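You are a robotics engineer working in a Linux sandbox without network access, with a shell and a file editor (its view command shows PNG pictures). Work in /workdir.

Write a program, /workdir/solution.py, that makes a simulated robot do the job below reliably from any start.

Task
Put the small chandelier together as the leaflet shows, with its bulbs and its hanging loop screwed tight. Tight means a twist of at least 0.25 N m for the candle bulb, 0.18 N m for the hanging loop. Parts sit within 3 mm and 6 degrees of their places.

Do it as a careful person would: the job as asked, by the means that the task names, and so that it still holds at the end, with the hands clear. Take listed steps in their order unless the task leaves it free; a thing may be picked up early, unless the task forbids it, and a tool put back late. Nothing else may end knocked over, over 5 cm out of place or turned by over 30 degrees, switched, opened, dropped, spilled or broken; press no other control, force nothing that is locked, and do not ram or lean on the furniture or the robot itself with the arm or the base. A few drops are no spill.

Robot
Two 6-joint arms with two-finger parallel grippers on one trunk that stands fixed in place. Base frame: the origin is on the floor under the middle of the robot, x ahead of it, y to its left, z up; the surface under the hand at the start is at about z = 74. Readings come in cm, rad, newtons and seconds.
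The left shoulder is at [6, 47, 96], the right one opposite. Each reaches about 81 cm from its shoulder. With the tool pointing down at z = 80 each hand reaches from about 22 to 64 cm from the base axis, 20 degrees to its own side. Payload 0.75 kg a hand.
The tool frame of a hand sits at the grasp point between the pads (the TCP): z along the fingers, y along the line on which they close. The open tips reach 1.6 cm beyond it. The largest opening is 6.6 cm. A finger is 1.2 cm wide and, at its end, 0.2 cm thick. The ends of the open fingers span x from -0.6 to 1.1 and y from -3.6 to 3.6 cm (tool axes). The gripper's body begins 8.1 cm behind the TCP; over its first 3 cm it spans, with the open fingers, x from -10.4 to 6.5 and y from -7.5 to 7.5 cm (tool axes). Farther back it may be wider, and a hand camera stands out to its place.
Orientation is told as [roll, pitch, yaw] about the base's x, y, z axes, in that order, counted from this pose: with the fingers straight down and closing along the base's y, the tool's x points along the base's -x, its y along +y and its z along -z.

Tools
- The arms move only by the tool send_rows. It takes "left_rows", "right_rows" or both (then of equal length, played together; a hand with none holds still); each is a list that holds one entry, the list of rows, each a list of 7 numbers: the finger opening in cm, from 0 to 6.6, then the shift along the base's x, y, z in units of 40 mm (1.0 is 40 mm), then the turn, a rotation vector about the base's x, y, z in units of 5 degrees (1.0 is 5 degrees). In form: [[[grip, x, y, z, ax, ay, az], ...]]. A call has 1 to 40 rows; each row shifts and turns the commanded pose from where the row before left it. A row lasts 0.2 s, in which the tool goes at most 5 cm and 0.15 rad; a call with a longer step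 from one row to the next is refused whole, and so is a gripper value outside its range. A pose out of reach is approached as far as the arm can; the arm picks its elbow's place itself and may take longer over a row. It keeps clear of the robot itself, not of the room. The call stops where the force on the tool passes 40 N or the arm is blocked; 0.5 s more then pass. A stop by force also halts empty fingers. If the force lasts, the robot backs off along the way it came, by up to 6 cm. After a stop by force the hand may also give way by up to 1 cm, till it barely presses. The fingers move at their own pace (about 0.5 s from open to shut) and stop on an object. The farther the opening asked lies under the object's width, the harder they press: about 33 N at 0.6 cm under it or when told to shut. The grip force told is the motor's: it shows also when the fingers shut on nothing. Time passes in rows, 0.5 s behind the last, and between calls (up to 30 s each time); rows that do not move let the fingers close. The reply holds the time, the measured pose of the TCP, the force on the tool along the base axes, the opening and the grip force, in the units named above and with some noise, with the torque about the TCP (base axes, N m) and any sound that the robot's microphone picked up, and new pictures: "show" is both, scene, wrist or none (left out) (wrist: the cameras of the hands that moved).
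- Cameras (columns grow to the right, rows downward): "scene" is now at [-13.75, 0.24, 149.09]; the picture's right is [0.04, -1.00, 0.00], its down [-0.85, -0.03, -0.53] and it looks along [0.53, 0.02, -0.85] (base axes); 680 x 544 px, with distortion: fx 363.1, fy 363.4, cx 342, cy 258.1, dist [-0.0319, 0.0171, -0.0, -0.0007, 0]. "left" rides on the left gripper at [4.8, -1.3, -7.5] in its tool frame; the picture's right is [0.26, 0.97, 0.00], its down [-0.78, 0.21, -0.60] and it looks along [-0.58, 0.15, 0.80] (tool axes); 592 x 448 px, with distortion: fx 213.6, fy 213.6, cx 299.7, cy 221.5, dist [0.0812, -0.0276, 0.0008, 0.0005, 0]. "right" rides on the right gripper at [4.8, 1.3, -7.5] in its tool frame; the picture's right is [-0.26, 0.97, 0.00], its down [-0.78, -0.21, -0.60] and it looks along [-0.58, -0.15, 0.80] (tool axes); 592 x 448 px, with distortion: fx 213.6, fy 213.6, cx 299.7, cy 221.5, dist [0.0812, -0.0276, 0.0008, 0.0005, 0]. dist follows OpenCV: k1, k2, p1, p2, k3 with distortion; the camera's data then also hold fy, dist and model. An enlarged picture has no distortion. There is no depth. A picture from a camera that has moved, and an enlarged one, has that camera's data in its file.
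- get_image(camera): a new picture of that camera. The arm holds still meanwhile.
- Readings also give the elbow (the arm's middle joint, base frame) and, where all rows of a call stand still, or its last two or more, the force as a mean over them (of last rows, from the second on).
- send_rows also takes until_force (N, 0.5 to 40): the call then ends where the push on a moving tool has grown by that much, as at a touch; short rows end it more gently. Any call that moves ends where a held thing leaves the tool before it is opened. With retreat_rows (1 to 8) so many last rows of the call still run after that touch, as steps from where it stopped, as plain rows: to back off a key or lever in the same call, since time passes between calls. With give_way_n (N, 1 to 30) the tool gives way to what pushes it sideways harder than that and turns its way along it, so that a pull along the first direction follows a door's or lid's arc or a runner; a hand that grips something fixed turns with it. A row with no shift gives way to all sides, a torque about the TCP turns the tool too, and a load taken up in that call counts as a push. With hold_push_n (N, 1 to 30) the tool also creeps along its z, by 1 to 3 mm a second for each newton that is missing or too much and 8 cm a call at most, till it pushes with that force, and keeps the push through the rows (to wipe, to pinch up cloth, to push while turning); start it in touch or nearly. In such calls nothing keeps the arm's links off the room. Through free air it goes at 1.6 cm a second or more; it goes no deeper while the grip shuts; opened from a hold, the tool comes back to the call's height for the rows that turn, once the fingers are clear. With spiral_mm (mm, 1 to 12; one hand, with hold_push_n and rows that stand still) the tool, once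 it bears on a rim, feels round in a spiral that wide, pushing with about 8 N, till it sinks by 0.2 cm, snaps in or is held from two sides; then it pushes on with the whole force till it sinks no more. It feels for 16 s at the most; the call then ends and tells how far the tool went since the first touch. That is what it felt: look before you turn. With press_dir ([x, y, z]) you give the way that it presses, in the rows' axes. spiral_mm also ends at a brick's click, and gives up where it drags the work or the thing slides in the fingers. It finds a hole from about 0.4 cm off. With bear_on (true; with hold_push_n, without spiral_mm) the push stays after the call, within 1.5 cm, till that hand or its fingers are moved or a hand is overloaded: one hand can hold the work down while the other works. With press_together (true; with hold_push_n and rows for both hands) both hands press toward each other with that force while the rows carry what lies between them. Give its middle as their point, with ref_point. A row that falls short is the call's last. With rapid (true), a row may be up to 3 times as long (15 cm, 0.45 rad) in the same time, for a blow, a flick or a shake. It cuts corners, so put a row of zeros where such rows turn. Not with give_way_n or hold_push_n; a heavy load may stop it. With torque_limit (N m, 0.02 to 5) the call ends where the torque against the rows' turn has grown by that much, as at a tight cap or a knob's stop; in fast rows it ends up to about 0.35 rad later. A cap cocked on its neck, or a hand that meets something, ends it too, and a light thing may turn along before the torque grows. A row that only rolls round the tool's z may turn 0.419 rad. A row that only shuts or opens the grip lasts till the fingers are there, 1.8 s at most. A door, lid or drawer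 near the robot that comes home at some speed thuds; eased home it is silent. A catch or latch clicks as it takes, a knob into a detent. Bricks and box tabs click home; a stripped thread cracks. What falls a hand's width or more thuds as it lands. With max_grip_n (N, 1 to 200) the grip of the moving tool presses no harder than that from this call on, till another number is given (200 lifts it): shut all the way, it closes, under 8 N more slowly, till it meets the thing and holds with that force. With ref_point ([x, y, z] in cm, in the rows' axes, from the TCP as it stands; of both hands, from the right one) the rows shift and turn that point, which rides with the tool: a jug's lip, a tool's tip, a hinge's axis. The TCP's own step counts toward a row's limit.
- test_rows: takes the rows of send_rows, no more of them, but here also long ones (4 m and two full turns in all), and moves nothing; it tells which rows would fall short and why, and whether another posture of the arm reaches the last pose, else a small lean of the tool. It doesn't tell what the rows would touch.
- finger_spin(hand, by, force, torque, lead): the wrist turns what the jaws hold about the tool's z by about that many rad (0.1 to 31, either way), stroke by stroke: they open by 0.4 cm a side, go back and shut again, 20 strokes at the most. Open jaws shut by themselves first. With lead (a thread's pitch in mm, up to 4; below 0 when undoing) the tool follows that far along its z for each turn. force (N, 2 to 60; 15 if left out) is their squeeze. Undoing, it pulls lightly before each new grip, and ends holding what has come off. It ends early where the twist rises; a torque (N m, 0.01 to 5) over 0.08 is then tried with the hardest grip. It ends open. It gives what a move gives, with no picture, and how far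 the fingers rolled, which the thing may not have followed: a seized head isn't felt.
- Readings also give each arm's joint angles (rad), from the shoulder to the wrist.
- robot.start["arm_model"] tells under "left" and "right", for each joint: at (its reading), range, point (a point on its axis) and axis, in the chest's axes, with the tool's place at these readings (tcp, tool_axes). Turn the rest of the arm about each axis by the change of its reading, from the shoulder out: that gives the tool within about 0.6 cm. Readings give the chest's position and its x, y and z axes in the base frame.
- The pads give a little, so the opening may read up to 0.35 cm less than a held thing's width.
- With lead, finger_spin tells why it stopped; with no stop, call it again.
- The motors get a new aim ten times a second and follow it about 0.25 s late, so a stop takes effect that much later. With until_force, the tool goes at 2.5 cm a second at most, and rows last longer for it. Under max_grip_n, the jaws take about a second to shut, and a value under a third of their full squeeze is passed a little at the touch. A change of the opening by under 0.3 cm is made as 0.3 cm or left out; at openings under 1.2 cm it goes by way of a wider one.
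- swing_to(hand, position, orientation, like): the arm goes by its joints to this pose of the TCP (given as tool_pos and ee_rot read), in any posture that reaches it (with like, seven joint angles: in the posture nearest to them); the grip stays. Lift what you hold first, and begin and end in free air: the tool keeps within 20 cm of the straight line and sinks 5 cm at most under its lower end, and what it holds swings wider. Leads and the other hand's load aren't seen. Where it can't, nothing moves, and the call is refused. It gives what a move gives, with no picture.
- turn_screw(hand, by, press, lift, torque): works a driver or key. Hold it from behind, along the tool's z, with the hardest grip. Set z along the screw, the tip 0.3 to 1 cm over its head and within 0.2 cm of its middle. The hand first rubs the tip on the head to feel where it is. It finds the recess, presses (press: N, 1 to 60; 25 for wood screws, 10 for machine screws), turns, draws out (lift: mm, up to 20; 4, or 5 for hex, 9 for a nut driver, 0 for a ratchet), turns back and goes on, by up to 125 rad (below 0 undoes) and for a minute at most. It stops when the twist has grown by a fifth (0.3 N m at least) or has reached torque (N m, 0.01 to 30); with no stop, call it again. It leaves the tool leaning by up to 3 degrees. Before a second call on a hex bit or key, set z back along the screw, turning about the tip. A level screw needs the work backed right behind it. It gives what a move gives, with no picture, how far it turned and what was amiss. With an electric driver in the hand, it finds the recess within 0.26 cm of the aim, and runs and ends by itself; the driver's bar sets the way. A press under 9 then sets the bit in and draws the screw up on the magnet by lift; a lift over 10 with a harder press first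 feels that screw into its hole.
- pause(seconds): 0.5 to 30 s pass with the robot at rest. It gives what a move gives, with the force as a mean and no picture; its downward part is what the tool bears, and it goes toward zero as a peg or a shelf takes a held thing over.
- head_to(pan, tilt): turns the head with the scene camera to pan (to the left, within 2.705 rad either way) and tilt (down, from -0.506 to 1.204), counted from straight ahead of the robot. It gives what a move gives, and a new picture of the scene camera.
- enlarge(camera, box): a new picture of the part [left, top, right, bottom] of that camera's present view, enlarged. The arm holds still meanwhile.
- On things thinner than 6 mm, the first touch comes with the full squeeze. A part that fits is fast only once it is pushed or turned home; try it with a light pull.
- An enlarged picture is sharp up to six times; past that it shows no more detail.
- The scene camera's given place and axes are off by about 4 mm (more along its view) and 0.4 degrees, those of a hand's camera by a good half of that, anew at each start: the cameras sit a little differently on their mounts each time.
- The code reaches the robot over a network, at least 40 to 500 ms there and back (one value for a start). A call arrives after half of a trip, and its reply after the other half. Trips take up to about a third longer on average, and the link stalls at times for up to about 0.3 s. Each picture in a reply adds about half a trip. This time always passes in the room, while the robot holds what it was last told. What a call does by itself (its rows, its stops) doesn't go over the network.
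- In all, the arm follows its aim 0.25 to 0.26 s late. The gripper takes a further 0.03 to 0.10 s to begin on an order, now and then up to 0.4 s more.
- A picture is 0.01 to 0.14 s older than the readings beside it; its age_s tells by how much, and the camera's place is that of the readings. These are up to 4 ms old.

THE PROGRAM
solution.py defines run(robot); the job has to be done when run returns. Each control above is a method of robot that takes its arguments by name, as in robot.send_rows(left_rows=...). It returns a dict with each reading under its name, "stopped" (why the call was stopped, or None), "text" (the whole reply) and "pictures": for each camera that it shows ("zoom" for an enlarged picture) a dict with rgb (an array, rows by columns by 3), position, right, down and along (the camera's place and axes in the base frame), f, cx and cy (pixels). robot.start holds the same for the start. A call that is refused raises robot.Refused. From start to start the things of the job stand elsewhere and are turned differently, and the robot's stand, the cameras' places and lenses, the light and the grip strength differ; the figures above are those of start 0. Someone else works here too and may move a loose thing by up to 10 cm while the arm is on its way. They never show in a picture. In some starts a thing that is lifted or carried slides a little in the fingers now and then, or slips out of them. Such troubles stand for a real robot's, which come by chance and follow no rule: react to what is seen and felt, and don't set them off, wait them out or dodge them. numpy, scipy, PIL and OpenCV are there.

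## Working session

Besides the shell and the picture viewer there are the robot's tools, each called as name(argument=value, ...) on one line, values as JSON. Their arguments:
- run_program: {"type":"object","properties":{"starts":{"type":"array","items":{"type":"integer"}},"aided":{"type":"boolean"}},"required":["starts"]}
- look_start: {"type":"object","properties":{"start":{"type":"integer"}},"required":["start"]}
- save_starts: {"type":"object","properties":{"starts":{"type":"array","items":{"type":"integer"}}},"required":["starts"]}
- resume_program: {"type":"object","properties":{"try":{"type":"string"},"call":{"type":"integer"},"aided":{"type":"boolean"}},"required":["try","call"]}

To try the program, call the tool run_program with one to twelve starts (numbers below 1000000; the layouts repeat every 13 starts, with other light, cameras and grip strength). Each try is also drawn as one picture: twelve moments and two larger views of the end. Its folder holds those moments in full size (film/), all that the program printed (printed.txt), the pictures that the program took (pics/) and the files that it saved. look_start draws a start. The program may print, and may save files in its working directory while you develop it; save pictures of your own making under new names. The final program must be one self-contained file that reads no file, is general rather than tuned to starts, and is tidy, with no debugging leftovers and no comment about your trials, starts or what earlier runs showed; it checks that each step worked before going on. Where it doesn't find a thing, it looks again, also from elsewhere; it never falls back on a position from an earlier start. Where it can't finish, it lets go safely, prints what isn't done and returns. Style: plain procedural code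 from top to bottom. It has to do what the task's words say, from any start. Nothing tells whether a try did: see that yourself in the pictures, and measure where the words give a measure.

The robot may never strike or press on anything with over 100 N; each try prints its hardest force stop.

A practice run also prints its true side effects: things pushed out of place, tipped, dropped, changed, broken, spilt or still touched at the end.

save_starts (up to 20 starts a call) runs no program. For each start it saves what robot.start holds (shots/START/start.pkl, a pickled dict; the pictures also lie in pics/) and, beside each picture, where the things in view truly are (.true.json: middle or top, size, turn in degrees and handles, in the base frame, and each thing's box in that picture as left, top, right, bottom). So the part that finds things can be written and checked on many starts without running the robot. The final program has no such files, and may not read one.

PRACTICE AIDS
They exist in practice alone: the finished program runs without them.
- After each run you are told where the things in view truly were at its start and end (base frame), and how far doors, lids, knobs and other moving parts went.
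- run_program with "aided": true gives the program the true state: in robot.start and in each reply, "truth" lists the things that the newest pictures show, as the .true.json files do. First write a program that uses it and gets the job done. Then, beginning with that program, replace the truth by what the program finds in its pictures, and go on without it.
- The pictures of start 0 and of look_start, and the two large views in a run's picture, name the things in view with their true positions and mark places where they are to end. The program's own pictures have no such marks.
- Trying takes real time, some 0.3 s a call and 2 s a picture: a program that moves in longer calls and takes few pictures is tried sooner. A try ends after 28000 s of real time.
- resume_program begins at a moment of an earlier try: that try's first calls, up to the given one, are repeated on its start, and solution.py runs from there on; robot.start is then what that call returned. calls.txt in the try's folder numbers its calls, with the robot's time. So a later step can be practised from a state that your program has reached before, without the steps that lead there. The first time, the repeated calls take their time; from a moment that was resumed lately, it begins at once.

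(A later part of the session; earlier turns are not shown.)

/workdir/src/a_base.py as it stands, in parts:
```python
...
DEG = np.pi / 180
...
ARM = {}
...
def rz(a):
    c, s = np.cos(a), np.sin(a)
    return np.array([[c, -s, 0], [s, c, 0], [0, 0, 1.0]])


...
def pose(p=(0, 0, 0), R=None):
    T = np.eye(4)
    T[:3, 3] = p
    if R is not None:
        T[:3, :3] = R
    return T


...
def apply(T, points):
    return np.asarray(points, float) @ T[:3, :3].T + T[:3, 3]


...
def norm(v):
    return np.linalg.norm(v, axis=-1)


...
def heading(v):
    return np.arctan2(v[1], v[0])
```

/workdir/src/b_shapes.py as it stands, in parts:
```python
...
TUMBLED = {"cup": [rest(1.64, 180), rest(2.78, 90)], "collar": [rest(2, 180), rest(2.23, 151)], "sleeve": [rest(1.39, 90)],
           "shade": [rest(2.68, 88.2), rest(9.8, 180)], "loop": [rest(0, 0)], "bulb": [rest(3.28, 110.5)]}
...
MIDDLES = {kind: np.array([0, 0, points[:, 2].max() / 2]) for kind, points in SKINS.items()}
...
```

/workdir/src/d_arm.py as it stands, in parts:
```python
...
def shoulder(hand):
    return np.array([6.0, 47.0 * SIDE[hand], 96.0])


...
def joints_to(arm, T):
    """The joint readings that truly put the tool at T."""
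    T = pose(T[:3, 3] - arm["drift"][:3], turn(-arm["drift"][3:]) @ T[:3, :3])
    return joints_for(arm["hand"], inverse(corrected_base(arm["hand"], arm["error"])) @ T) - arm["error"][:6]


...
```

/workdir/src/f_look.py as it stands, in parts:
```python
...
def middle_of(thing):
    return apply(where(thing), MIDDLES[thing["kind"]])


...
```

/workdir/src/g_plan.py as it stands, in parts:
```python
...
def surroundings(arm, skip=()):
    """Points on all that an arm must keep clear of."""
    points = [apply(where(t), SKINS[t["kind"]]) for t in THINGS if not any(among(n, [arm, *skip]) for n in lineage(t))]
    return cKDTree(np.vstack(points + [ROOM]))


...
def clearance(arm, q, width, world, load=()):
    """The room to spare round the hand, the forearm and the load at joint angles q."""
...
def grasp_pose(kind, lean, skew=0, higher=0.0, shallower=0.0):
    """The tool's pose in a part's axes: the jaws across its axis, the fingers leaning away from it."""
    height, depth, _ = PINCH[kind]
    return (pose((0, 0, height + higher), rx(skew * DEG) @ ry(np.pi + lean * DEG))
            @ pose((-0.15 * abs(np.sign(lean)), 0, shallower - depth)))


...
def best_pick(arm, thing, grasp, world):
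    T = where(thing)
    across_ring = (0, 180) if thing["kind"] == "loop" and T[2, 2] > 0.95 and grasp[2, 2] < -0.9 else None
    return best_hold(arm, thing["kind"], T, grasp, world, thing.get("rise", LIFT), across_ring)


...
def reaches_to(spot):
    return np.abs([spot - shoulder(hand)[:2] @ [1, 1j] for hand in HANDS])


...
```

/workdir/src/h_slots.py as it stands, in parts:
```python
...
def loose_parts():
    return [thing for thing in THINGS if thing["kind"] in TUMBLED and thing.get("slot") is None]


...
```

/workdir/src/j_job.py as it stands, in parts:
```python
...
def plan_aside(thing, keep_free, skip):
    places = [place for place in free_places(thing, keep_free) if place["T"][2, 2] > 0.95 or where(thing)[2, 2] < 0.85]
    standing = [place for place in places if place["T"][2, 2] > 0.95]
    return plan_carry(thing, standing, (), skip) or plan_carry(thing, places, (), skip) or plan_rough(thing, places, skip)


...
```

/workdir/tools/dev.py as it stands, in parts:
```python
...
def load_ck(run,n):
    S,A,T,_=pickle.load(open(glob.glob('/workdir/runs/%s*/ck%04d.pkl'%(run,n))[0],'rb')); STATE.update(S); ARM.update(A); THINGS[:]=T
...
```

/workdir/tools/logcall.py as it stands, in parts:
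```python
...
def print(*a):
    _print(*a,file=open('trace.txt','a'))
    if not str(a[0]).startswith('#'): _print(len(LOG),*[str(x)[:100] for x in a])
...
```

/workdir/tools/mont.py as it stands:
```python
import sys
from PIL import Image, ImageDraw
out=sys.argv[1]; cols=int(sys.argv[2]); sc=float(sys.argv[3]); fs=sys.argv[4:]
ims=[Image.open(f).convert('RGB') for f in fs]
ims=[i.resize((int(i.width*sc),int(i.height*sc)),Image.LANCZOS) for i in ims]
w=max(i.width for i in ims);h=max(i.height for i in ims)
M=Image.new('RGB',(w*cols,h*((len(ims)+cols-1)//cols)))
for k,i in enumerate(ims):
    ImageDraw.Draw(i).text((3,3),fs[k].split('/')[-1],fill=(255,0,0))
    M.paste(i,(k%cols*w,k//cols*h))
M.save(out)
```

```bash
cd /workdir && cat tools/logcall.py tools/env.py tools/dev.py tmp/full.py tmp/res.py tools/sum.sh
```

```text
import pickle,time
from PIL import Image
np.set_printoptions(precision=2,suppress=True,linewidth=200)
LOG=[]
_print=print
def print(*a):
    _print(*a,file=open('trace.txt','a'))
    if not str(a[0]).startswith('#'): _print(len(LOG),*[str(x)[:100] for x in a])
_call=call
def call(control,**k):
    t0=time.time(); r=_call(control,**k)
    LOG.append((control,k,dict({a:b for a,b in r.items() if a!='pictures'},t0=t0,t1=time.time(),cpu=time.process_time())))
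    extra=[l for l in r.get('text','').split('\n') if l and not l.startswith(('time_s','left_','right_','chest','head pan','left joints allow','right joints allow','truth','stops so far'))] if control not in('enlarge','get_image','head_to') else []
    if r.get('stopped') or extra: print('#%d'%len(LOG),control,'STOPPED' if r.get('stopped') else '',' | '.join(extra).replace('; the commanded pose is now the measured one','')[:400])
    return r
def fmt(x):
    if isinstance(x,np.ndarray) and x.shape==(6,): return '[%.2f %.2f %.2f|%.1f %.1f %.1f]'%(*x[:3],*(x[3:]/DEG))
    if isinstance(x,(float,np.floating)): return '%.2f'%x
    return str(x)
def trace(text,views,*values):
    name=''
    if views:
        ims=[]; sol=solids_of(everything())
        for v in views:
            im=v['rgb'].copy()
            for t in THINGS:
                for u in project(v,apply(where(t),expected_edges(v,t,sol,7)[0])): cv2.circle(im,(int(u[0]*16),int(u[1]*16)),10,(255,0,0),-1,cv2.LINE_AA,4)
            ims.append(im)
        h=max(i.shape[0] for i in ims); name='v%04d.jpg'%len(LOG)
        Image.fromarray(np.hstack([np.pad(i,((0,h-i.shape[0]),(0,0),(0,0))) for i in ims])).save(name,quality=90)
    print('#%d'%len(LOG),text,*map(fmt,values))
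def checkpoint():
    S={k:v for k,v in STATE.items() if k!='robot'}
    pickle.dump((S,ARM,THINGS,len(LOG)),open('ck%04d.pkl'%len(LOG),'wb'))
def restore(robot,data):
    import base64,zlib
    S,A,T,n=pickle.loads(zlib.decompress(base64.b64decode(data)))
    STATE.update(S,robot=robot); ARM.update(A); THINGS[:]=T; LOG[:]=[None]*n
def dump():
    pickle.dump(LOG,open('log.pkl','wb'))
import glob as _g
for _f in sorted(_g.glob('/workdir/src/[a-z]_*.py'))+['/workdir/tools/dev.py']: exec(compile(open(_f).read(),_f,'exec'))
NAMES={'chandelier frame':'frame','hanging loop':'loop','opal shade':'shade','leaflet':'leaflet','candle bulb':'bulb','shade cup':'cup','stem collar':'collar','bulb block':'block','stem sleeve':'sleeve'}
import json,glob,pickle,sys,time
from PIL import Image
np.set_printoptions(precision=2,suppress=True,linewidth=200)
def load_pic(path):
    p=json.load(open(path[:-4]+'.json')); p['rgb']=np.array(Image.open(path).convert('RGB')); return p
def cam_pose(p):
    R=np.array([p['right'],p['down'],p['along']]).T
    u,_,v=np.linalg.svd(R)
    return pose(p['position'],u@v)
def overlay(view,things,hiding,text=''):
    im=view['rgb'].copy(); sol=solids_of(hiding)
    for t in things:
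        p,d=expected_edges(view,t,sol)
        for u in project(view,apply(where(t),p)): cv2.circle(im,(int(u[0]*16),int(u[1]*16)),12,(255,0,0),-1,cv2.LINE_AA,4)
    cv2.putText(im,text,(4,16),0,0.55,(0,0,255),2)
    return im
def sheet(ims,cols,path,sc=1):
    h=max(i.shape[0] for i in ims); w=max(i.shape[1] for i in ims)
    M=np.zeros((h*((len(ims)+cols-1)//cols),w*cols,3),np.uint8)
    for k,i in enumerate(ims): M[k//cols*h:k//cols*h+i.shape[0],k%cols*w:k%cols*w+i.shape[1]]=i
    if sc!=1: M=cv2.resize(M,None,fx=sc,fy=sc,interpolation=cv2.INTER_AREA)
    Image.fromarray(M).save(path)
def load_ck(run,n):
    S,A,T,_=pickle.load(open(glob.glob('/workdir/runs/%s*/ck%04d.pkl'%(run,n))[0],'rb')); STATE.update(S); ARM.update(A); THINGS[:]=T
def trace(*a): pass
def replay(run,n,hand):
    """views taken just before call n (hand view, maybe zoom), with the arm set to the readings then"""
    d=glob.glob('/workdir/runs/%s*'%run)[0]; L=pickle.load(open(d+'/log.pkl','rb')); pics=sorted(glob.glob(d+'/pics/*.png'),key=lambda p:int(p.split('/')[-1].split('_')[0]))
    shots=[i+1 for i,e in enumerate(L) if e and e[0] in('get_image','enlarge','head_to')]; m=dict(zip(shots[::-1],pics[::-1]))
    k=n
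    while k in m: k-=1
    note(L[k-1][2]); arm=ARM[hand]
    return arm,[make_view(load_pic(m[i]),arm['eye'] if L[i-1][1]['camera']!='scene' else node(STATE['head']['T'],spread(.1,.08))) for i in range(k+1,n+1)]
def fmt(x): return '[%.2f %.2f %.2f|%.1f %.1f %.1f]'%(*x[:3],*(x[3:]/DEG))
def last_ck(run): load_ck(run,int(sorted(glob.glob('/workdir/runs/%s*/ck*'%run))[-1][-8:-4]))
MAX_TROUBLES=5
MAX_TROUBLES=2
def run(robot):
    restore(robot,CK); note(robot.start)
    for s,n in zip(STATE['slots'],make_slots()): s.update(n)
    work()
    print("Not done:",[slot["kind"] for slot in undone()])
P="Trouble|DOUBT|lost|unseen|STOPPED|pinched|send_rows|swing_to|refreshed \[.[a-z]|Not done"
for d in /workdir/runs/$1*; do echo "== $(basename $d)"; grep -E "${2:-$P}" $d/trace.txt | grep -v "torque grew" | cut -c1-170; done
```

```bash
cd /workdir && tools/sum.sh 027; grep -n "" runs/027_start131/trace.txt | sed -n '/#59[0-9]/,$p' | cut -c1-200 | head -50; ls runs/027_start131 | tail -30
```

```text
== 027_start130
#64 send_rows STOPPED stopped in row 3 (left hand): the held thing left the tool
Trouble: stopped in row 3 (left hand): the held thing left the tool; the commanded pose is now the measured one
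Trouble: the bulb or a thing near it is not where it was
#104 lost bulb [38.87 -7.89 75.64] 16 41
Trouble: the sleeve does not sit in its place
Trouble: the shade does not sit in its place
== 027_start131
Trouble: the bulb or a thing near it is not where it was
#625 lost bulb [57.9  -8.22 75.57] 7 22
Trouble: found no way to get a bulb to its place
Trouble: found no way to get a bulb to its place
Trouble: found no way to get a bulb to its place
Trouble: found no way to get a bulb to its place
Trouble: found no way to get a bulb to its place
Not done: bulb, shade, shade, shade
== 027_start133
#100 send_rows STOPPED stopped in row 3 (left hand): the held thing left the tool
Trouble: stopped in row 3 (left hand): the held thing left the tool; the commanded pose is now the measured one
#169 pinched collar 4.36
#171 send_rows STOPPED stopped in row 5 (right hand): the held thing left the tool
Trouble: stopped in row 5 (right hand): the held thing left the tool; the commanded pose is now the measured one
Trouble: the collar or a thing near it is not where it was
#189 lost collar [ 58.58 -36.24  75.01] 4 30
#281 send_rows STOPPED heard: thud | stopped in row 1 (left hand): the held thing left the tool
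Trouble: stopped in row 1 (left hand): the held thing left the tool; the commanded pose is now the measured one
Trouble: the bulb or a thing near it is not where it was
Trouble: the bulb or a thing near it is not where it was
Not done: bulb, bulb, bulb, shade, shade, shade
== 027_start134
#69 pinched bulb 3.30
132:#594 obs  [0.03 -0.09 0.03|-0.1 -0.0 0.2] fr [-0.02 -0.00 0.02|-0.0 -0.0 0.1] bu [-0.00 -0.01 0.01|0.3 0.3 0.0] ['256/277', '120/134']
133:#594 STROKE bulb 5.61 0.80 False 0.04
134:#599 send_rows STOPPED stopped in row 29 (left hand): the torque grew by the amount asked
135:#600   rolled -0.86 0.25 3.14
136:#601   rolled -0.83 0.26 3.14
137:#602   rolled -0.81 0.23 3.14
138:#603   rolled -0.77 0.25 3.14
139:#604   rolled -0.74 0.25 3.14
140:#605   rolled -0.71 0.24 3.14
141:#608   rolled -0.70 0.41 3.14
142:#612 obs  [0.01 0.06 0.06|-0.1 0.1 -0.0] fr [-0.02 0.00 0.02|-0.1 0.1 0.1] bu [-0.00 0.02 -0.04|-0.1 0.2 0.0] ['273/293', '109/122']
143:#612 STROKE bulb 2.10 0.92 True 0.04
144:#613 CARRY bulb right [55.62 -2.99 75.66] -> [41.53  9.1  81.55] lean 55.00 0.00
145:#618 obs  [-0.11 0.18 0.09|-0.2 -0.2 -0.0] bu [0.00 1.23 -0.41|-21.0 0.1 -0.1] ['25/70']
146:#620 obs  [-0.09 0.12 0.05|-0.4 -0.2 0.0] bu [0.16 -0.20 0.57|-2.7 -0.0 0.8] ['15/33']
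147:Trouble: the bulb or a thing near it is not where it was
148:#625 lost bulb [57.9  -8.22 75.57] 7 22
149:#625 refreshed []
150:Trouble: found no way to get a bulb to its place
151:#628 refreshed []
152:Trouble: found no way to get a bulb to its place
153:#631 refreshed []
154:Trouble: found no way to get a bulb to its place
155:#634 refreshed []
156:Trouble: found no way to get a bulb to its place
157:#637 refreshed []
158:Trouble: found no way to get a bulb to its place
159:#640 refreshed []
160:Not done: bulb, shade, shade, shade
v0421.jpg
v0425.jpg
v0433.jpg
v0436.jpg
v0454.jpg
v0456.jpg
v0465.jpg
v0474.jpg
v0483.jpg
v0503.jpg
v0509.jpg
v0519.jpg
v0527.jpg
v0531.jpg
v0540.jpg
v0543.jpg
v0562.jpg
v0564.jpg
v0575.jpg
v0584.jpg
v0594.jpg
v0612.jpg
v0618.jpg
v0620.jpg
v0625.jpg
v0628.jpg
v0631.jpg
v0634.jpg
v0637.jpg
v0640.jpg
```

```bash
cd /workdir && python - <<'E'
from PIL import Image
d='runs/027_start131/'
a=Image.open(d+'v0618.jpg');b=Image.open(d+'v0625.jpg');print(a.size,b.size)
b=b.resize((1400,int(b.size[1]*1400/b.size[0])))
M=Image.new('RGB',(1400,a.size[1]+b.size[1]));M.paste(a,(0,0));M.paste(b,(0,a.size[1]));M.save('tmp/a.png')
E
grep -E "CARRY|DRAG" runs/027_start131/trace.txt | cut -c1-150
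```

```text
(558, 414) (1622, 536)
#26 DRAG left [48.85 24.09 81.4 ] [33.21 27.62 81.4 ] (np.complex128(42.90967690916912+20.940420426318155j), np.float64(0.44429089855148396))
#50 CARRY sleeve left [37.49  4.57 78.  ] -> [42.74 20.73 78.56] lean -0.00 0.00
#79 CARRY collar right [ 36.42 -19.94  75.  ] -> [26. -4. 74.] lean -0.00 0.00
#99 CARRY collar left [25.89 -3.99 75.01] -> [42.7  20.76 86.59] lean -0.00 0.00
#131 CARRY loop right [33.3  -0.9  74.92] -> [ 40.29 -28.29  75.61] lean 106.00 0.00
#153 CARRY loop right [ 41.95 -30.06  74.92] -> [26.  8. 74.] lean 64.00 0.00
#170 CARRY loop left [26.21  7.53 76.51] -> [42.7  20.78 89.22] lean -0.00 0.00
#297 CARRY cup left [60.54 39.06 74.82] -> [53.4  25.68 78.55] lean -0.00 0.00
#338 CARRY cup left [33.92 12.19 74.81] -> [41.58  9.09 78.61] lean -0.00 0.00
#367 CARRY cup left [32.6  37.15 74.82] -> [33.14 27.63 78.55] lean 20.00 0.00
#397 CARRY bulb right [36.86 -9.91 75.56] -> [ 23.32 -10.68  74.47] lean -75.00 0.00
#421 CARRY bulb left [26.19 -7.86 75.57] -> [53.34 25.7  81.55] lean -32.00 0.00
#504 CARRY bulb right [ 51.46 -18.31  75.57] -> [25.32 -4.68 74.47] lean -75.00 0.00
#527 CARRY bulb left [28.05 -1.95 75.57] -> [33.17 27.69 81.48] lean 41.00 0.00
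#613 CARRY bulb right [55.62 -2.99 75.66] -> [41.53  9.1  81.55] lean 55.00 0.00
```

View /workdir/tmp/a.png

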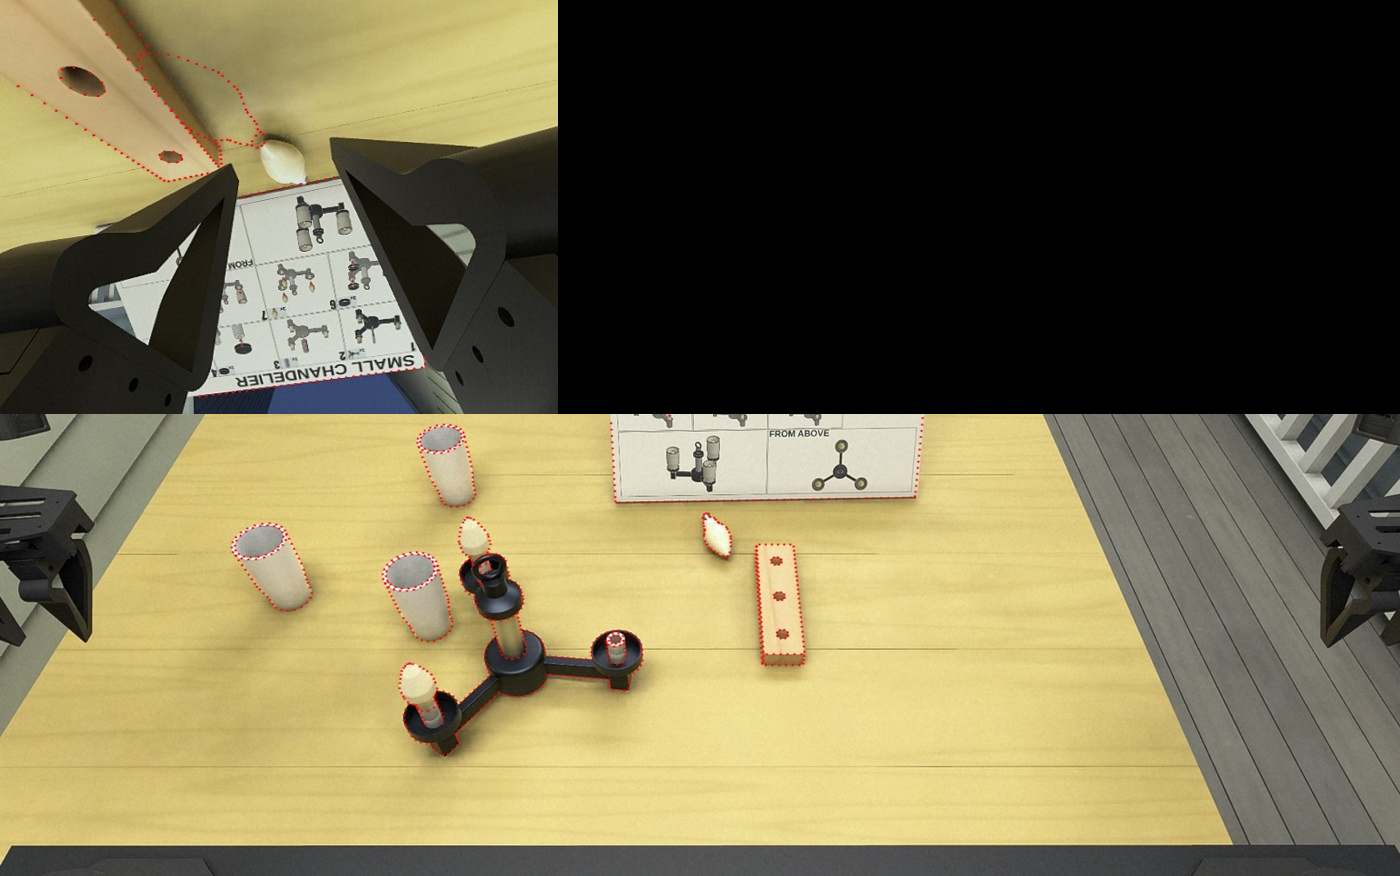

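```bash
cd /workdir && cat > tmp/t1.py <<'E'
exec(open('tools/env.py').read())
load_ck('027_start131',628)
b=[t for t in loose_parts() if t['kind']=='bulb'][0]
print(b['T'],middle_of(b),heading(b['T'][:3,2])/DEG, b.get('rise'))
for hand,arm in ARM.items():
    print(hand,arm['error'],norm((middle_of(b)-shoulder(hand))[:2]))
    w=surroundings(arm,[b])
    for lean in (100,110,120,125,130,135,140,145,150,155,-100,-110,-120,-125,-130,-135,-140,-145,-150,-155):
        g=grasp_pose('bulb',lean); h=best_pick(arm,b,g,w)
        level=heading(b['T'][2,:2])
        out=[]
        for s in (0,180):
            tool=b['T']@pose(R=rz(level+s*DEG))@g
            if tool[2,2]<0:
                q=joints_to(arm,tool); out.append((q,round(clearance(arm,q,4.6,w),2),round(np.arccos(-tool[2,2])/DEG)))
        print(lean,h and round(h[0],2),out)
t=time.time(); m=plan_aside(b,[middle_of(b)[None,:2]],[]); print(m and m['cost'],time.time()-t)
E
OMP_NUM_THREADS=1 python tmp/t1.py
```

```text
[[ 0.    0.34 -0.94 68.08]
 [ 0.   -0.94 -0.34 -1.02]
 [-1.   -0.   -0.   75.66]
 [ 0.    0.    0.    1.  ]] [64.38 -2.35 75.64] -160.1412483854741 None
left [ 0.01 -0.   -0.   -0.03  0.03 -0.04  0.15 -0.05  0.07 -0.    0.01  0.   -0.05 -0.03  0.23  0.    0.   -0.  ] 76.44511766847491
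100 None [(array([-0.68,  1.38,  0.2 , -0.11,  1.62, -0.98]), np.float64(-1.99), 10)]
110 None [(array([-0.64,  1.39,  0.2 , -0.25,  1.71, -0.96]), np.float64(-2.38), 20)]
120 None [(array([-0.61,  1.41,  0.2 , -0.39,  1.8 , -0.96]), np.float64(-2.69), 30)]
125 None [(array([-0.59,  1.42,  0.2 , -0.46,  1.85, -0.96]), np.float64(-2.81), 35)]
130 None [(array([-0.58,  1.43,  0.2 , -0.53,  1.89, -0.96]), np.float64(-2.91), 40)]
135 None [(array([-0.57,  1.45,  0.2 , -0.6 ,  1.93, -0.97]), np.float64(-2.97), 45)]
140 None [(array([-0.55,  1.46,  0.2 , -0.68,  1.97, -0.99]), np.float64(-2.99), 50)]
145 None [(array([-0.54,  1.48,  0.2 , -0.75,  2.01, -1.  ]), np.float64(-2.97), 55)]
150 None [(array([-0.54,  1.49,  0.2 , -0.83,  2.05, -1.02]), np.float64(-2.89), 60)]
155 None [(array([-0.53,  1.51,  0.2 , -0.9 ,  2.09, -1.05]), np.float64(-2.82), 65)]
-100 None [(array([-0.68,  1.38,  0.2 , -0.11,  1.62,  2.16]), np.float64(-1.98), 10)]
-110 None [(array([-0.64,  1.39,  0.2 , -0.25,  1.71,  2.18]), np.float64(-2.37), 20)]
-120 None [(array([-0.61,  1.41,  0.2 , -0.39,  1.8 ,  2.18]), np.float64(-2.67), 30)]
-125 None [(array([-0.59,  1.42,  0.2 , -0.46,  1.85,  2.18]), np.float64(-2.78), 35)]
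-130 None [(array([-0.58,  1.43,  0.2 , -0.53,  1.89,  2.17]), np.float64(-2.87), 40)]
-135 None [(array([-0.57,  1.44,  0.2 , -0.61,  1.93,  2.16]), np.float64(-2.93), 45)]
-140 None [(array([-0.56,  1.46,  0.2 , -0.68,  1.97,  2.15]), np.float64(-2.95), 50)]
-145 None [(array([-0.55,  1.47,  0.2 , -0.75,  2.01,  2.13]), np.float64(-2.93), 55)]
-150 None [(array([-0.54,  1.49,  0.2 , -0.83,  2.05,  2.11]), np.float64(-2.85), 60)]
-155 None [(array([-0.53,  1.51,  0.2 , -0.91,  2.09,  2.09]), np.float64(-2.7), 65)]
right [-0.   -0.   -0.    0.01 -0.01 -0.05 -0.81 -0.5   0.14 -0.    0.   -0.   -0.02  0.29  0.16  0.    0.    0.  ] 73.49368839793308
100 None [(array([0.64, 1.38, 0.2 , 0.04, 1.74, 0.35]), np.float64(-0.25), 10)]
110 None [(array([0.63, 1.39, 0.2 , 0.09, 1.89, 0.35]), np.float64(-0.17), 20)]
120 None [(array([0.62, 1.4 , 0.2 , 0.14, 2.04, 0.36]), np.float64(0.53), 30)]
125 None [(array([0.62, 1.42, 0.2 , 0.17, 2.12, 0.36]), np.float64(0.94), 35)]
130 None [(array([0.61, 1.43, 0.2 , 0.2 , 2.19, 0.37]), np.float64(0.89), 40)]
135 None [(array([0.61, 1.44, 0.2 , 0.23, 2.26, 0.39]), np.float64(0.27), 45)]
140 None [(array([0.6 , 1.45, 0.2 , 0.26, 2.33, 0.4 ]), np.float64(-0.32), 50)]
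145 None [(array([0.6 , 1.47, 0.2 , 0.29, 2.4 , 0.42]), np.float64(-0.79), 55)]
150 None [(array([0.6 , 1.48, 0.2 , 0.34, 2.47, 0.45]), np.float64(-0.94), 60)]
155 None [(array([0.6 , 1.5 , 0.2 , 0.38, 2.53, 0.48]), np.float64(-0.44), 65)]
-100 None [(array([ 0.64,  1.37,  0.2 ,  0.04,  1.74, -2.79]), np.float64(-0.29), 10)]
-110 None [(array([ 0.63,  1.39,  0.2 ,  0.09,  1.89, -2.79]), np.float64(-0.32), 20)]
-120 None [(array([ 0.62,  1.4 ,  0.2 ,  0.14,  2.05, -2.78]), np.float64(0.39), 30)]
-125 None [(array([ 0.62,  1.41,  0.2 ,  0.17,  2.12, -2.78]), np.float64(0.75), 35)]
-130 None [(array([ 0.61,  1.42,  0.2 ,  0.2 ,  2.19, -2.77]), np.float64(1.56), 40)]
-135 None [(array([ 0.61,  1.44,  0.2 ,  0.23,  2.26, -2.75]), np.float64(2.08), 45)]
-140 None [(array([ 0.6 ,  1.45,  0.2 ,  0.26,  2.33, -2.74]), np.float64(2.41), 50)]
-145 None [(array([ 0.6 ,  1.47,  0.2 ,  0.3 ,  2.4 , -2.72]), np.float64(3.0), 55)]
-150 None [(array([ 0.6 ,  1.48,  0.2 ,  0.34,  2.47, -2.69]), np.float64(2.83), 60)]
-155 None [(array([ 0.6 ,  1.5 ,  0.2 ,  0.39,  2.53, -2.66]), np.float64(2.63), 65)]
None 6.57968807220459
```

```bash
cd /workdir && sed -i 's/for lean in (100.*:$/for lean in (15,20,25,32,36,41,45,48,-15,-20,-25,-32,-36,-41,-45,-48,-52):/; s/for hand,arm in ARM.items():/for hand,arm in list(ARM.items())[1:]:/' tmp/t1.py && OMP_NUM_THREADS=1 python tmp/t1.py
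```

```text
[[ 0.    0.34 -0.94 68.08]
 [ 0.   -0.94 -0.34 -1.02]
 [-1.   -0.   -0.   75.66]
 [ 0.    0.    0.    1.  ]] [64.38 -2.35 75.64] -160.1412483854741 None
right [-0.   -0.   -0.    0.01 -0.01 -0.05 -0.81 -0.5   0.14 -0.    0.   -0.   -0.02  0.29  0.16  0.    0.    0.  ] 73.49368839793308
15 None [(array([ 0.77,  1.32,  0.83, -2.2 ,  0.51,  2.42]), np.float64(-3.05), 75)]
20 None [(array([ 0.76,  1.3 ,  0.83, -1.99,  0.43,  2.22]), np.float64(-2.28), 70)]
25 None [(array([ 0.76,  1.28,  0.8 , -1.69,  0.38,  1.92]), np.float64(-1.48), 65)]
32 None [(array([ 0.75,  1.28,  0.72, -1.14,  0.38,  1.37]), np.float64(-0.33), 58)]
36 None [(array([ 0.74,  1.29,  0.64, -0.85,  0.44,  1.08]), np.float64(-0.02), 54)]
41 None [(array([ 0.74,  1.35,  0.49, -0.57,  0.57,  0.81]), np.float64(0.28), 49)]
45 None [(array([ 0.73,  1.47,  0.2 , -0.4 ,  0.77,  0.62]), np.float64(0.44), 45)]
48 None [(array([ 0.72,  1.46,  0.2 , -0.35,  0.82,  0.58]), np.float64(0.35), 42)]
-15 None [(array([ 0.77,  1.33,  0.83, -2.21,  0.51, -0.71]), np.float64(-7.08), 75)]
-20 None [(array([ 0.76,  1.3 ,  0.83, -2.01,  0.43, -0.91]), np.float64(-5.75), 70)]
-25 None [(array([ 0.76,  1.28,  0.81, -1.71,  0.38, -1.2 ]), np.float64(-4.37), 65)]
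-32 None [(array([ 0.75,  1.28,  0.73, -1.17,  0.38, -1.74]), np.float64(-2.66), 58)]
-36 None [(array([ 0.74,  1.29,  0.66, -0.87,  0.43, -2.03]), np.float64(-2.43), 54)]
-41 None [(array([ 0.74,  1.33,  0.52, -0.59,  0.55, -2.31]), np.float64(-2.26), 49)]
-45 None [(array([ 0.73,  1.45,  0.24, -0.41,  0.74, -2.51]), np.float64(-1.42), 45)]
-48 None [(array([ 0.73,  1.46,  0.2 , -0.35,  0.82, -2.56]), np.float64(-0.74), 42)]
-52 None [(array([ 0.72,  1.44,  0.2 , -0.3 ,  0.89, -2.6 ]), np.float64(0.12), 38)]
None 6.338749885559082
```

```bash
cd /workdir && cat tmp/plansim.py; python - <<'E'
import pickle
s=pickle.load(open('/workdir/shots/0/start.pkl','rb'))
for j in s['arm_model']['left']['joints'] if 'joints' in s['arm_model']['left'] else s['arm_model']['left']: print(j)
E
```

```text
exec(open('tools/env.py').read())
OUT=[]
def lean_of(g): return int(round(np.arctan2(g[2,0],-g[2,2])/DEG))
def hop(arm,T,width,skip=()):
    q=joints_to(arm,T); arm['width']=width; w=route(arm,arm['q'],q,width,surroundings(arm,skip),load_of(arm))
    if w is None: OUT.append('NOROUTE')
    arm['q']=q; arm['T']=pose_at(arm,q); arm['shape']=arm_shape(arm['hand'],q,width)
def carry(m):
    thing,arm,grasp,place,there=[m[k] for k in('thing','arm','grasp','place','there')]
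    o=ARM[OTHER[arm['hand']]]
    if travel_length(o['q'],joints_for(o['hand'],PARKED[o['hand']]))>5: hop(o,PARKED[o['hand']],OPEN)
    k=thing['kind']; W=surroundings(arm,[thing]); a=where(thing)@grasp; b=place['T']@there; op=opening_for(k,grasp)
    c=[clearance(arm,joints_to(arm,T),op,W) for T in (a,b)]; Q=np.array([joints_to(arm,T) for T in(a,b,shifted(b,place.get('rise',1.5)*UP))]).min(0)
    OUT.append('%s%s%d%s%s%s%s%s'%(k[:2],arm['hand'][0].upper(),lean_of(grasp),'' if 'slot' in place else '>%d,%d'%tuple(place['T'][:2,3]),'[c%.1f,%.1f]'%tuple(c) if min(c)<.3 else '','[e%.2f]'%Q[2] if Q[2]<.6 else '','[w%.2f]'%Q[4] if Q[4]<.3 else '','[SKEW%.1f]'%grasp[2,1] if abs(grasp[2,1])>.1 else ''))
    hop(arm,stand_off(a),op); arm['q']=joints_to(arm,shifted(a,LIFT*UP)); arm['T']=pose_at(arm,arm['q']); thing.update(parent=arm,T=inverse(grasp))
    hop(arm,shifted(b,place.get('rise',LIFT)*UP),PINCH[k][2]); thing.update(parent=None,T=place['T'],slot=place.get('slot'))
    arm['q']=joints_to(arm,stand_off(b)); arm['T']=pose_at(arm,arm['q'])
def drag(m):
    m['thing']['T']=m['place']['T']; hub,yaw=flat(m['place']['T']); OUT.append('DRAG%s%d(%.0f,%.0f,%.0f)'%(m['arm']['hand'][0].upper(),lean_of(m['tools'][0]),hub.real,hub.imag,wrap(3*(yaw-np.pi))/3/DEG))
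def screw_home(slot): part_in(slot)['tight']=True
for n in sys.argv[1:]:
    THINGS[:]=[on_table(k,T) for k,T in pickle.load(open('tmp/lay%s.pkl'%n,'rb'))]; OUT.clear(); t0=time.time()
    for h in HANDS:
        q=joints_for(h,PARKED[h]); ARM[h]=node(PARKED[h],None,None,arm_shape(h,q,OPEN),hand=h,q=q,error=np.zeros(18),drift=np.zeros(6),width=OPEN)
    STATE['slots']=make_slots()
    try:
        while len(OUT)<34 and undone(): next_step()
    except Trouble as e: OUT.append('TROUBLE '+str(e))
    print(n,'%.0fs'%(time.time()-t0),len(OUT),' '.join(OUT),flush=True)
at
range
point
axis
slides
tcp
tool_axes
```

```bash
cd /workdir && grep -n "" runs/027_start130/trace.txt | grep -B9 -A6 "sleeve does not sit" | cut -c1-210;  grep -n "" runs/027_start130/trace.txt | grep -B7 -A3 "shade does not sit" | cut -c1-210; grep RESULT runs/027*/trace.txt | cut -c10-
```

```text
19:#104 refreshed []
20:#104 CARRY sleeve right [ 23.76 -20.94  78.01] -> [38.8   7.69 78.56] lean 32.00 0.00
21:#106 obs  [-0.11 0.02 0.23|0.0 -0.3 0.2] sl [0.05 0.10 0.00|0.0 0.0 0.0] ['79/83']
22:#113 obs  [0.15 0.01 -0.02|0.3 -0.1 0.2] sl [0.32 0.00 0.01|-0.8 -0.6 0.0] fr [0.04 -0.05 0.01|-0.1 0.0 0.1] ['106/108', '420/469']
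23:#116 obs  [0.01 0.02 0.01|-0.0 -0.0 0.1] sl [0.02 -0.02 0.00|-0.1 -0.1 -0.0] fr [-0.02 0.02 0.01|-0.1 -0.0 -0.0] ['100/100', '433/456']
24:#122   in 6 [-0.16  0.01 -0.37] -0.04
25:#123 down 0 [ 0.43 -0.08  0.25] 0.01 0.44
26:#129 obs  [0.03 0.03 0.07|0.0 -0.2 0.0] sl [0.16 0.20 -0.29|0.2 1.6 0.0] fr [-0.11 -0.02 0.01|-0.1 -0.1 -0.3] ['167/173', '487/551']
27:#129 RESULT sleeve [ 0.33 -0.19 -0.02] 2.14
28:Trouble: the sleeve does not sit in its place
29:#134 refreshed []
30:#134 CARRY sleeve left [38.96  7.61 82.55] -> [38.74  7.59 78.56] lean -0.00 0.00
31:#136 obs  [0.01 -0.00 -0.01|-0.0 0.1 0.1] sl [0.39 0.00 0.14|-0.0 -2.3 -0.0] ['74/77']
32:#144 obs  [-0.04 0.03 -0.04|0.1 -0.0 -0.0] sl [-0.03 -0.02 -0.02|-0.1 -0.0 -0.2] fr [0.02 -0.02 0.02|-0.1 -0.0 0.1] ['205/213', '539/562']
33:#147 obs  [0.00 0.05 -0.00|0.1 -0.0 -0.0] sl [0.00 -0.00 -0.00|-0.0 -0.0 -0.0] fr [0.00 -0.00 0.02|-0.1 -0.0 0.0] ['204/211', '549/572']
34:#157   in 10 [ 0.03 -0.02 -0.39] 0.00
196:#786 obs  [0.03 -0.01 -0.00|-0.0 -0.1 -0.0] sh [0.05 -0.05 -0.00|0.0 0.0 0.0] ['112/112']
197:#796 obs  [0.14 0.02 -0.00|-0.4 -0.1 -0.1] sh [-0.01 -0.03 0.02|-0.1 0.3 0.3] fr [-0.00 -0.02 0.00|-0.1 -0.1 0.0] ['189/214', '63/82']
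198:#802 obs  [0.11 0.02 -0.02|-0.1 -0.2 -0.1] sh [0.01 0.02 -0.00|0.1 -0.0 -0.1] fr [-0.03 0.01 0.00|-0.2 0.1 0.0] ['169/178', '128/146']
199:#810   in 8 [-0.07 -0.16 -0.61] -0.02
200:#811 down 0 [0.18 0.24 0.24] 0.01 0.53
201:#817 obs  [0.05 0.01 -0.02|-0.0 -0.0 -0.1] sh [0.07 -0.16 -0.02|-0.7 -0.1 -0.0] fr [-0.03 -0.00 0.00|-0.0 0.0 -0.0] ['176/196', '165/184']
202:#817 RESULT shade [0.17 0.23 0.21] 0.34
203:Trouble: the shade does not sit in its place
204:#822 refreshed []
205:#822 CARRY shade right [39.73 -4.16 83.97] -> [39.54 -4.05 78.8 ] lean 20.00 0.00
206:#824 obs  [-0.01 -0.08 -0.09|-0.2 0.1 -0.1] sh [0.05 0.00 0.02|-0.3 -0.1 -0.0] ['97/98']
start130/trace.txt:#129 RESULT sleeve [ 0.33 -0.19 -0.02] 2.14
start130/trace.txt:#165 RESULT sleeve [-0.02 -0.03  0.09] 0.06
start130/trace.txt:#201 RESULT collar [ 0.1   0.01 -0.02] 0.42
start130/trace.txt:#381 RESULT cup [ 0.03 -0.    0.07] 0.42
start130/trace.txt:#416 RESULT cup [-0.06  0.07  0.13] 2.80
start130/trace.txt:#458 RESULT cup [-0.03  0.02  0.14] 3.33
start130/trace.txt:#495 RESULT bulb [ 0.06 -0.03 -0.15] 0.29
start130/trace.txt:#605 RESULT bulb [-0.03  0.   -0.04] 0.63
start130/trace.txt:#721 RESULT bulb [ 0.04 -0.   -0.08] 0.48
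start130/trace.txt:#817 RESULT shade [0.17 0.23 0.21] 0.34
start130/trace.txt:#851 RESULT shade [0.02 0.04 0.26] 0.23
start130/trace.txt:#883 RESULT shade [ 0.01 -0.18  0.13] 0.37
start130/trace.txt:#915 RESULT shade [0.03 0.11 0.2 ] 0.14
start131/trace.txt:#79 RESULT sleeve [ 0.07 -0.04  0.12] 0.29
start131/trace.txt:#131 RESULT collar [ 0.   -0.06  0.05] 0.50
start131/trace.txt:#338 RESULT cup [ 0.02 -0.02  0.08] 0.46
start131/trace.txt:#367 RESULT cup [ 0.04 -0.05  0.04] 2.97
start131/trace.txt:#397 RESULT cup [-0.06 -0.01  0.08] 0.87
start131/trace.txt:#454 RESULT bulb [ 0.08  0.02 -0.13] 0.78
start131/trace.txt:#562 RESULT bulb [ 0.03  0.05 -0.05] 0.65
start133/trace.txt:#162 RESULT sleeve [ 0.18 -0.16  0.11] 1.10
start133/trace.txt:#224 RESULT collar [ 0.08 -0.03 -0.  ] 0.43
start133/trace.txt:#476 RESULT cup [0.1  0.02 0.06] 3.64
start133/trace.txt:#505 RESULT cup [-0.01  0.02  0.07] 1.02
start133/trace.txt:#546 RESULT cup [-0.07  0.1   0.14] 2.74
start133/trace.txt:#577 RESULT bulb [ 0.05 -0.07  0.17] 0.54
start134/trace.txt:#112 RESULT sleeve [ 0.05 -0.02  0.06] 0.08
start134/trace.txt:#165 RESULT collar [ 0.05 -0.06  0.05] 0.40
start134/trace.txt:#335 RESULT cup [0.08 0.03 0.07] 2.36
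start134/trace.txt:#365 RESULT cup [-0.06 -0.03  0.13] 1.50
start134/trace.txt:#395 RESULT cup [-0.08  0.01  0.1 ] 0.46
start134/trace.txt:#433 RESULT bulb [ 0.04 -0.02 -0.28] 2.23
start134/trace.txt:#532 RESULT bulb [ 0.08  0.01 -0.13] 0.35
start134/trace.txt:#608 RESULT bulb [ 0.02  0.02 -0.09] 0.20
start134/trace.txt:#685 RESULT shade [0.09 0.12 0.15] 0.05
start134/trace.txt:#712 RESULT shade [ 0.1  -0.02  0.2 ] 0.06
start134/trace.txt:#744 RESULT shade [-0.11  0.05  0.23] 0.08
```

```bash
cd /workdir && grep -n "" runs/027_start133/trace.txt | sed -n '/#546/,$p' | cut -c1-200 | head -50; python tools/mont.py tmp/a.png 2 0.62 runs/027_start133/v057[79].jpg runs/027_start133/v058*.jpg
```

```text
136:#546 obs  [-0.01 0.02 0.02|0.1 0.1 0.1] cu [-0.04 0.00 0.04|1.5 2.5 0.0] fr [0.01 0.01 -0.00|0.0 0.1 0.0] ['86/101', '230/232']
137:#546 RESULT cup [-0.07  0.1   0.14] 2.74
138:#546 CARRY bulb right [26.03 -5.96 75.57] -> [39.4  -6.31 81.5 ] lean 55.00 0.00
139:#550 obs  [0.08 0.08 -0.02|-0.1 0.2 -0.1] bu [0.02 -0.08 0.07|0.1 0.0 -0.0] ['64/69']
140:#557 obs  [0.05 0.01 0.01|0.1 -0.1 0.0] bu [-0.07 0.02 0.01|0.0 0.2 0.0] fr [-0.00 -0.06 0.01|0.3 -0.1 0.1] ['94/104', '187/211']
141:#560 obs  [0.04 0.00 0.02|0.1 -0.1 0.1] bu [0.00 -0.01 0.01|-0.1 -0.1 0.0] fr [0.00 0.00 0.01|0.3 -0.1 -0.0] ['91/102', '199/215']
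142:#568   in 8 [-0.07 -0.02 -0.31] 0.00
143:#571 down 2 [-0.06  0.02  0.01] 0.01 0.38
144:#577 obs  [0.10 0.12 0.02|0.1 -0.1 0.0] bu [-0.04 -0.12 0.17|0.2 0.2 -0.0] fr [0.00 0.02 0.00|0.1 0.1 0.0] ['46/48', '198/234']
145:#577 RESULT bulb [ 0.05 -0.07  0.17] 0.54
146:#579 obs  [0.05 0.10 0.02|0.1 -0.3 0.0] fr [-0.06 0.07 -0.01|-0.1 -0.1 -0.6] ['96/122']
147:#581 obs  [0.18 0.08 -0.01|0.1 -0.3 -0.0] fr [0.06 -0.06 0.01|0.0 0.0 0.5] ['293/346']
148:Trouble: the bulb or a thing near it is not where it was
149:#586 refreshed []
150:#588 obs  [0.07 -0.02 -0.03|-0.1 -0.2 0.0] fr [-0.07 0.05 -0.01|-0.0 -0.1 -0.6] ['85/121']
151:#590 obs  [0.18 0.04 0.03|0.0 -0.4 -0.1] fr [0.04 -0.07 0.01|0.2 -0.0 0.5] ['301/346']
152:Trouble: the bulb or a thing near it is not where it was
153:#595 refreshed []
154:Not done: bulb, bulb, bulb, shade, shade, shade
```

View /workdir/tmp/a.png

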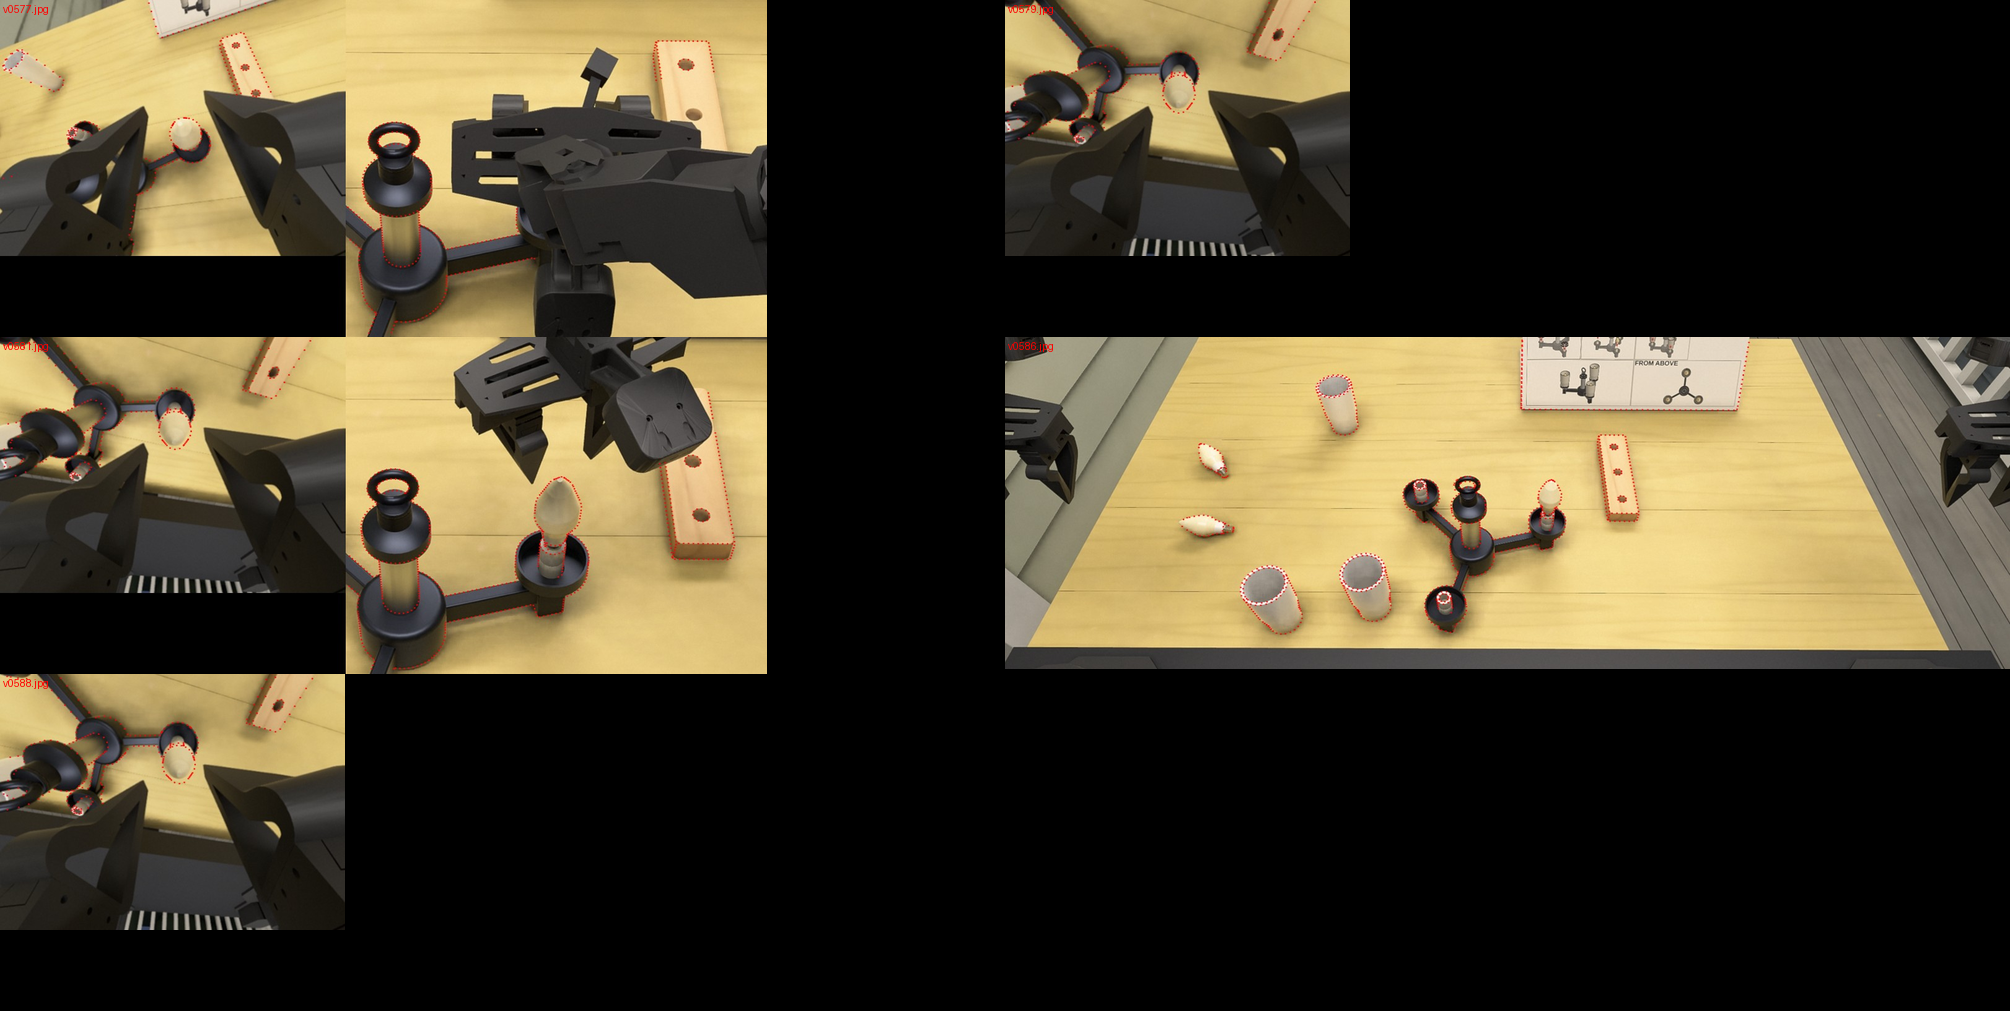

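```bash
cd /workdir && cat > tmp/t1.py <<'E'
exec(open('tools/env.py').read())
s=pickle.load(open('/workdir/shots/0/start.pkl','rb')); print(s['arm_model']['left']['range'])
rng=np.random.default_rng(0); acc={}
for n in range(13):
    row=[]
    for k,T in pickle.load(open('tmp/lay%s.pkl'%n,'rb')):
        if k in TUMBLED:
            m=apply(T,MIDDLES[k]); z=m[0]+1j*m[1]; d=reaches_to(z).min(0)
            zz=z+rng.uniform(4,10,2000)*np.exp(1j*rng.uniform(0,6.283,2000)); dd=reaches_to(zz).min(0)
            acc.setdefault(k,[]).append([(dd>x).mean() for x in (66,70,72,74,76)]); row.append('%s%.0f'%(k[:2],d))
    print(n,' '.join(sorted(row,key=lambda r:-int(r[2:]))[:5]))
for k in acc: print(k,np.mean(acc[k],0)*100)
E
OMP_NUM_THREADS=1 python tmp/t1.py
```

```text
[[-3.05433, 3.05433], [-1.81514, 1.22173], [0.0, 0.0], [0.03491, 3.10669], [-3.05433, 3.05433], [-1.8326, 2.19911], [-3.05433, 3.05433]]
0 sh72 cu63 bu62 bu49 bu49
1 sh69 bu67 cu55 bu54 lo54
2 bu71 sh69 cu68 cu61 sh52
3 cu67 sh63 bu57 bu55 sh53
4 sh68 bu67 lo60 co58 sh53
5 bu69 cu68 cu67 co61 bu60
6 cu70 sh68 bu59 sl58 cu56
7 sh69 cu69 sl65 cu64 bu60
8 bu72 cu64 sh62 cu57 lo57
9 sl75 sh69 co64 cu63 cu56
10 sh71 sh69 bu57 lo55 sl51
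11 sh70 co65 bu63 sh57 cu57
12 sl72 sh71 cu65 co60 lo60
cup [15.36  8.26  5.17  2.62  1.  ]
shade [21.6  14.37 10.79  7.05  3.61]
sleeve [18.31 12.61  9.78  7.54  5.46]
collar [9.57 2.43 0.95 0.05 0.  ]
bulb [10.88  5.51  3.65  2.29  1.2 ]
loop [2.18 0.01 0.   0.   0.  ]
```

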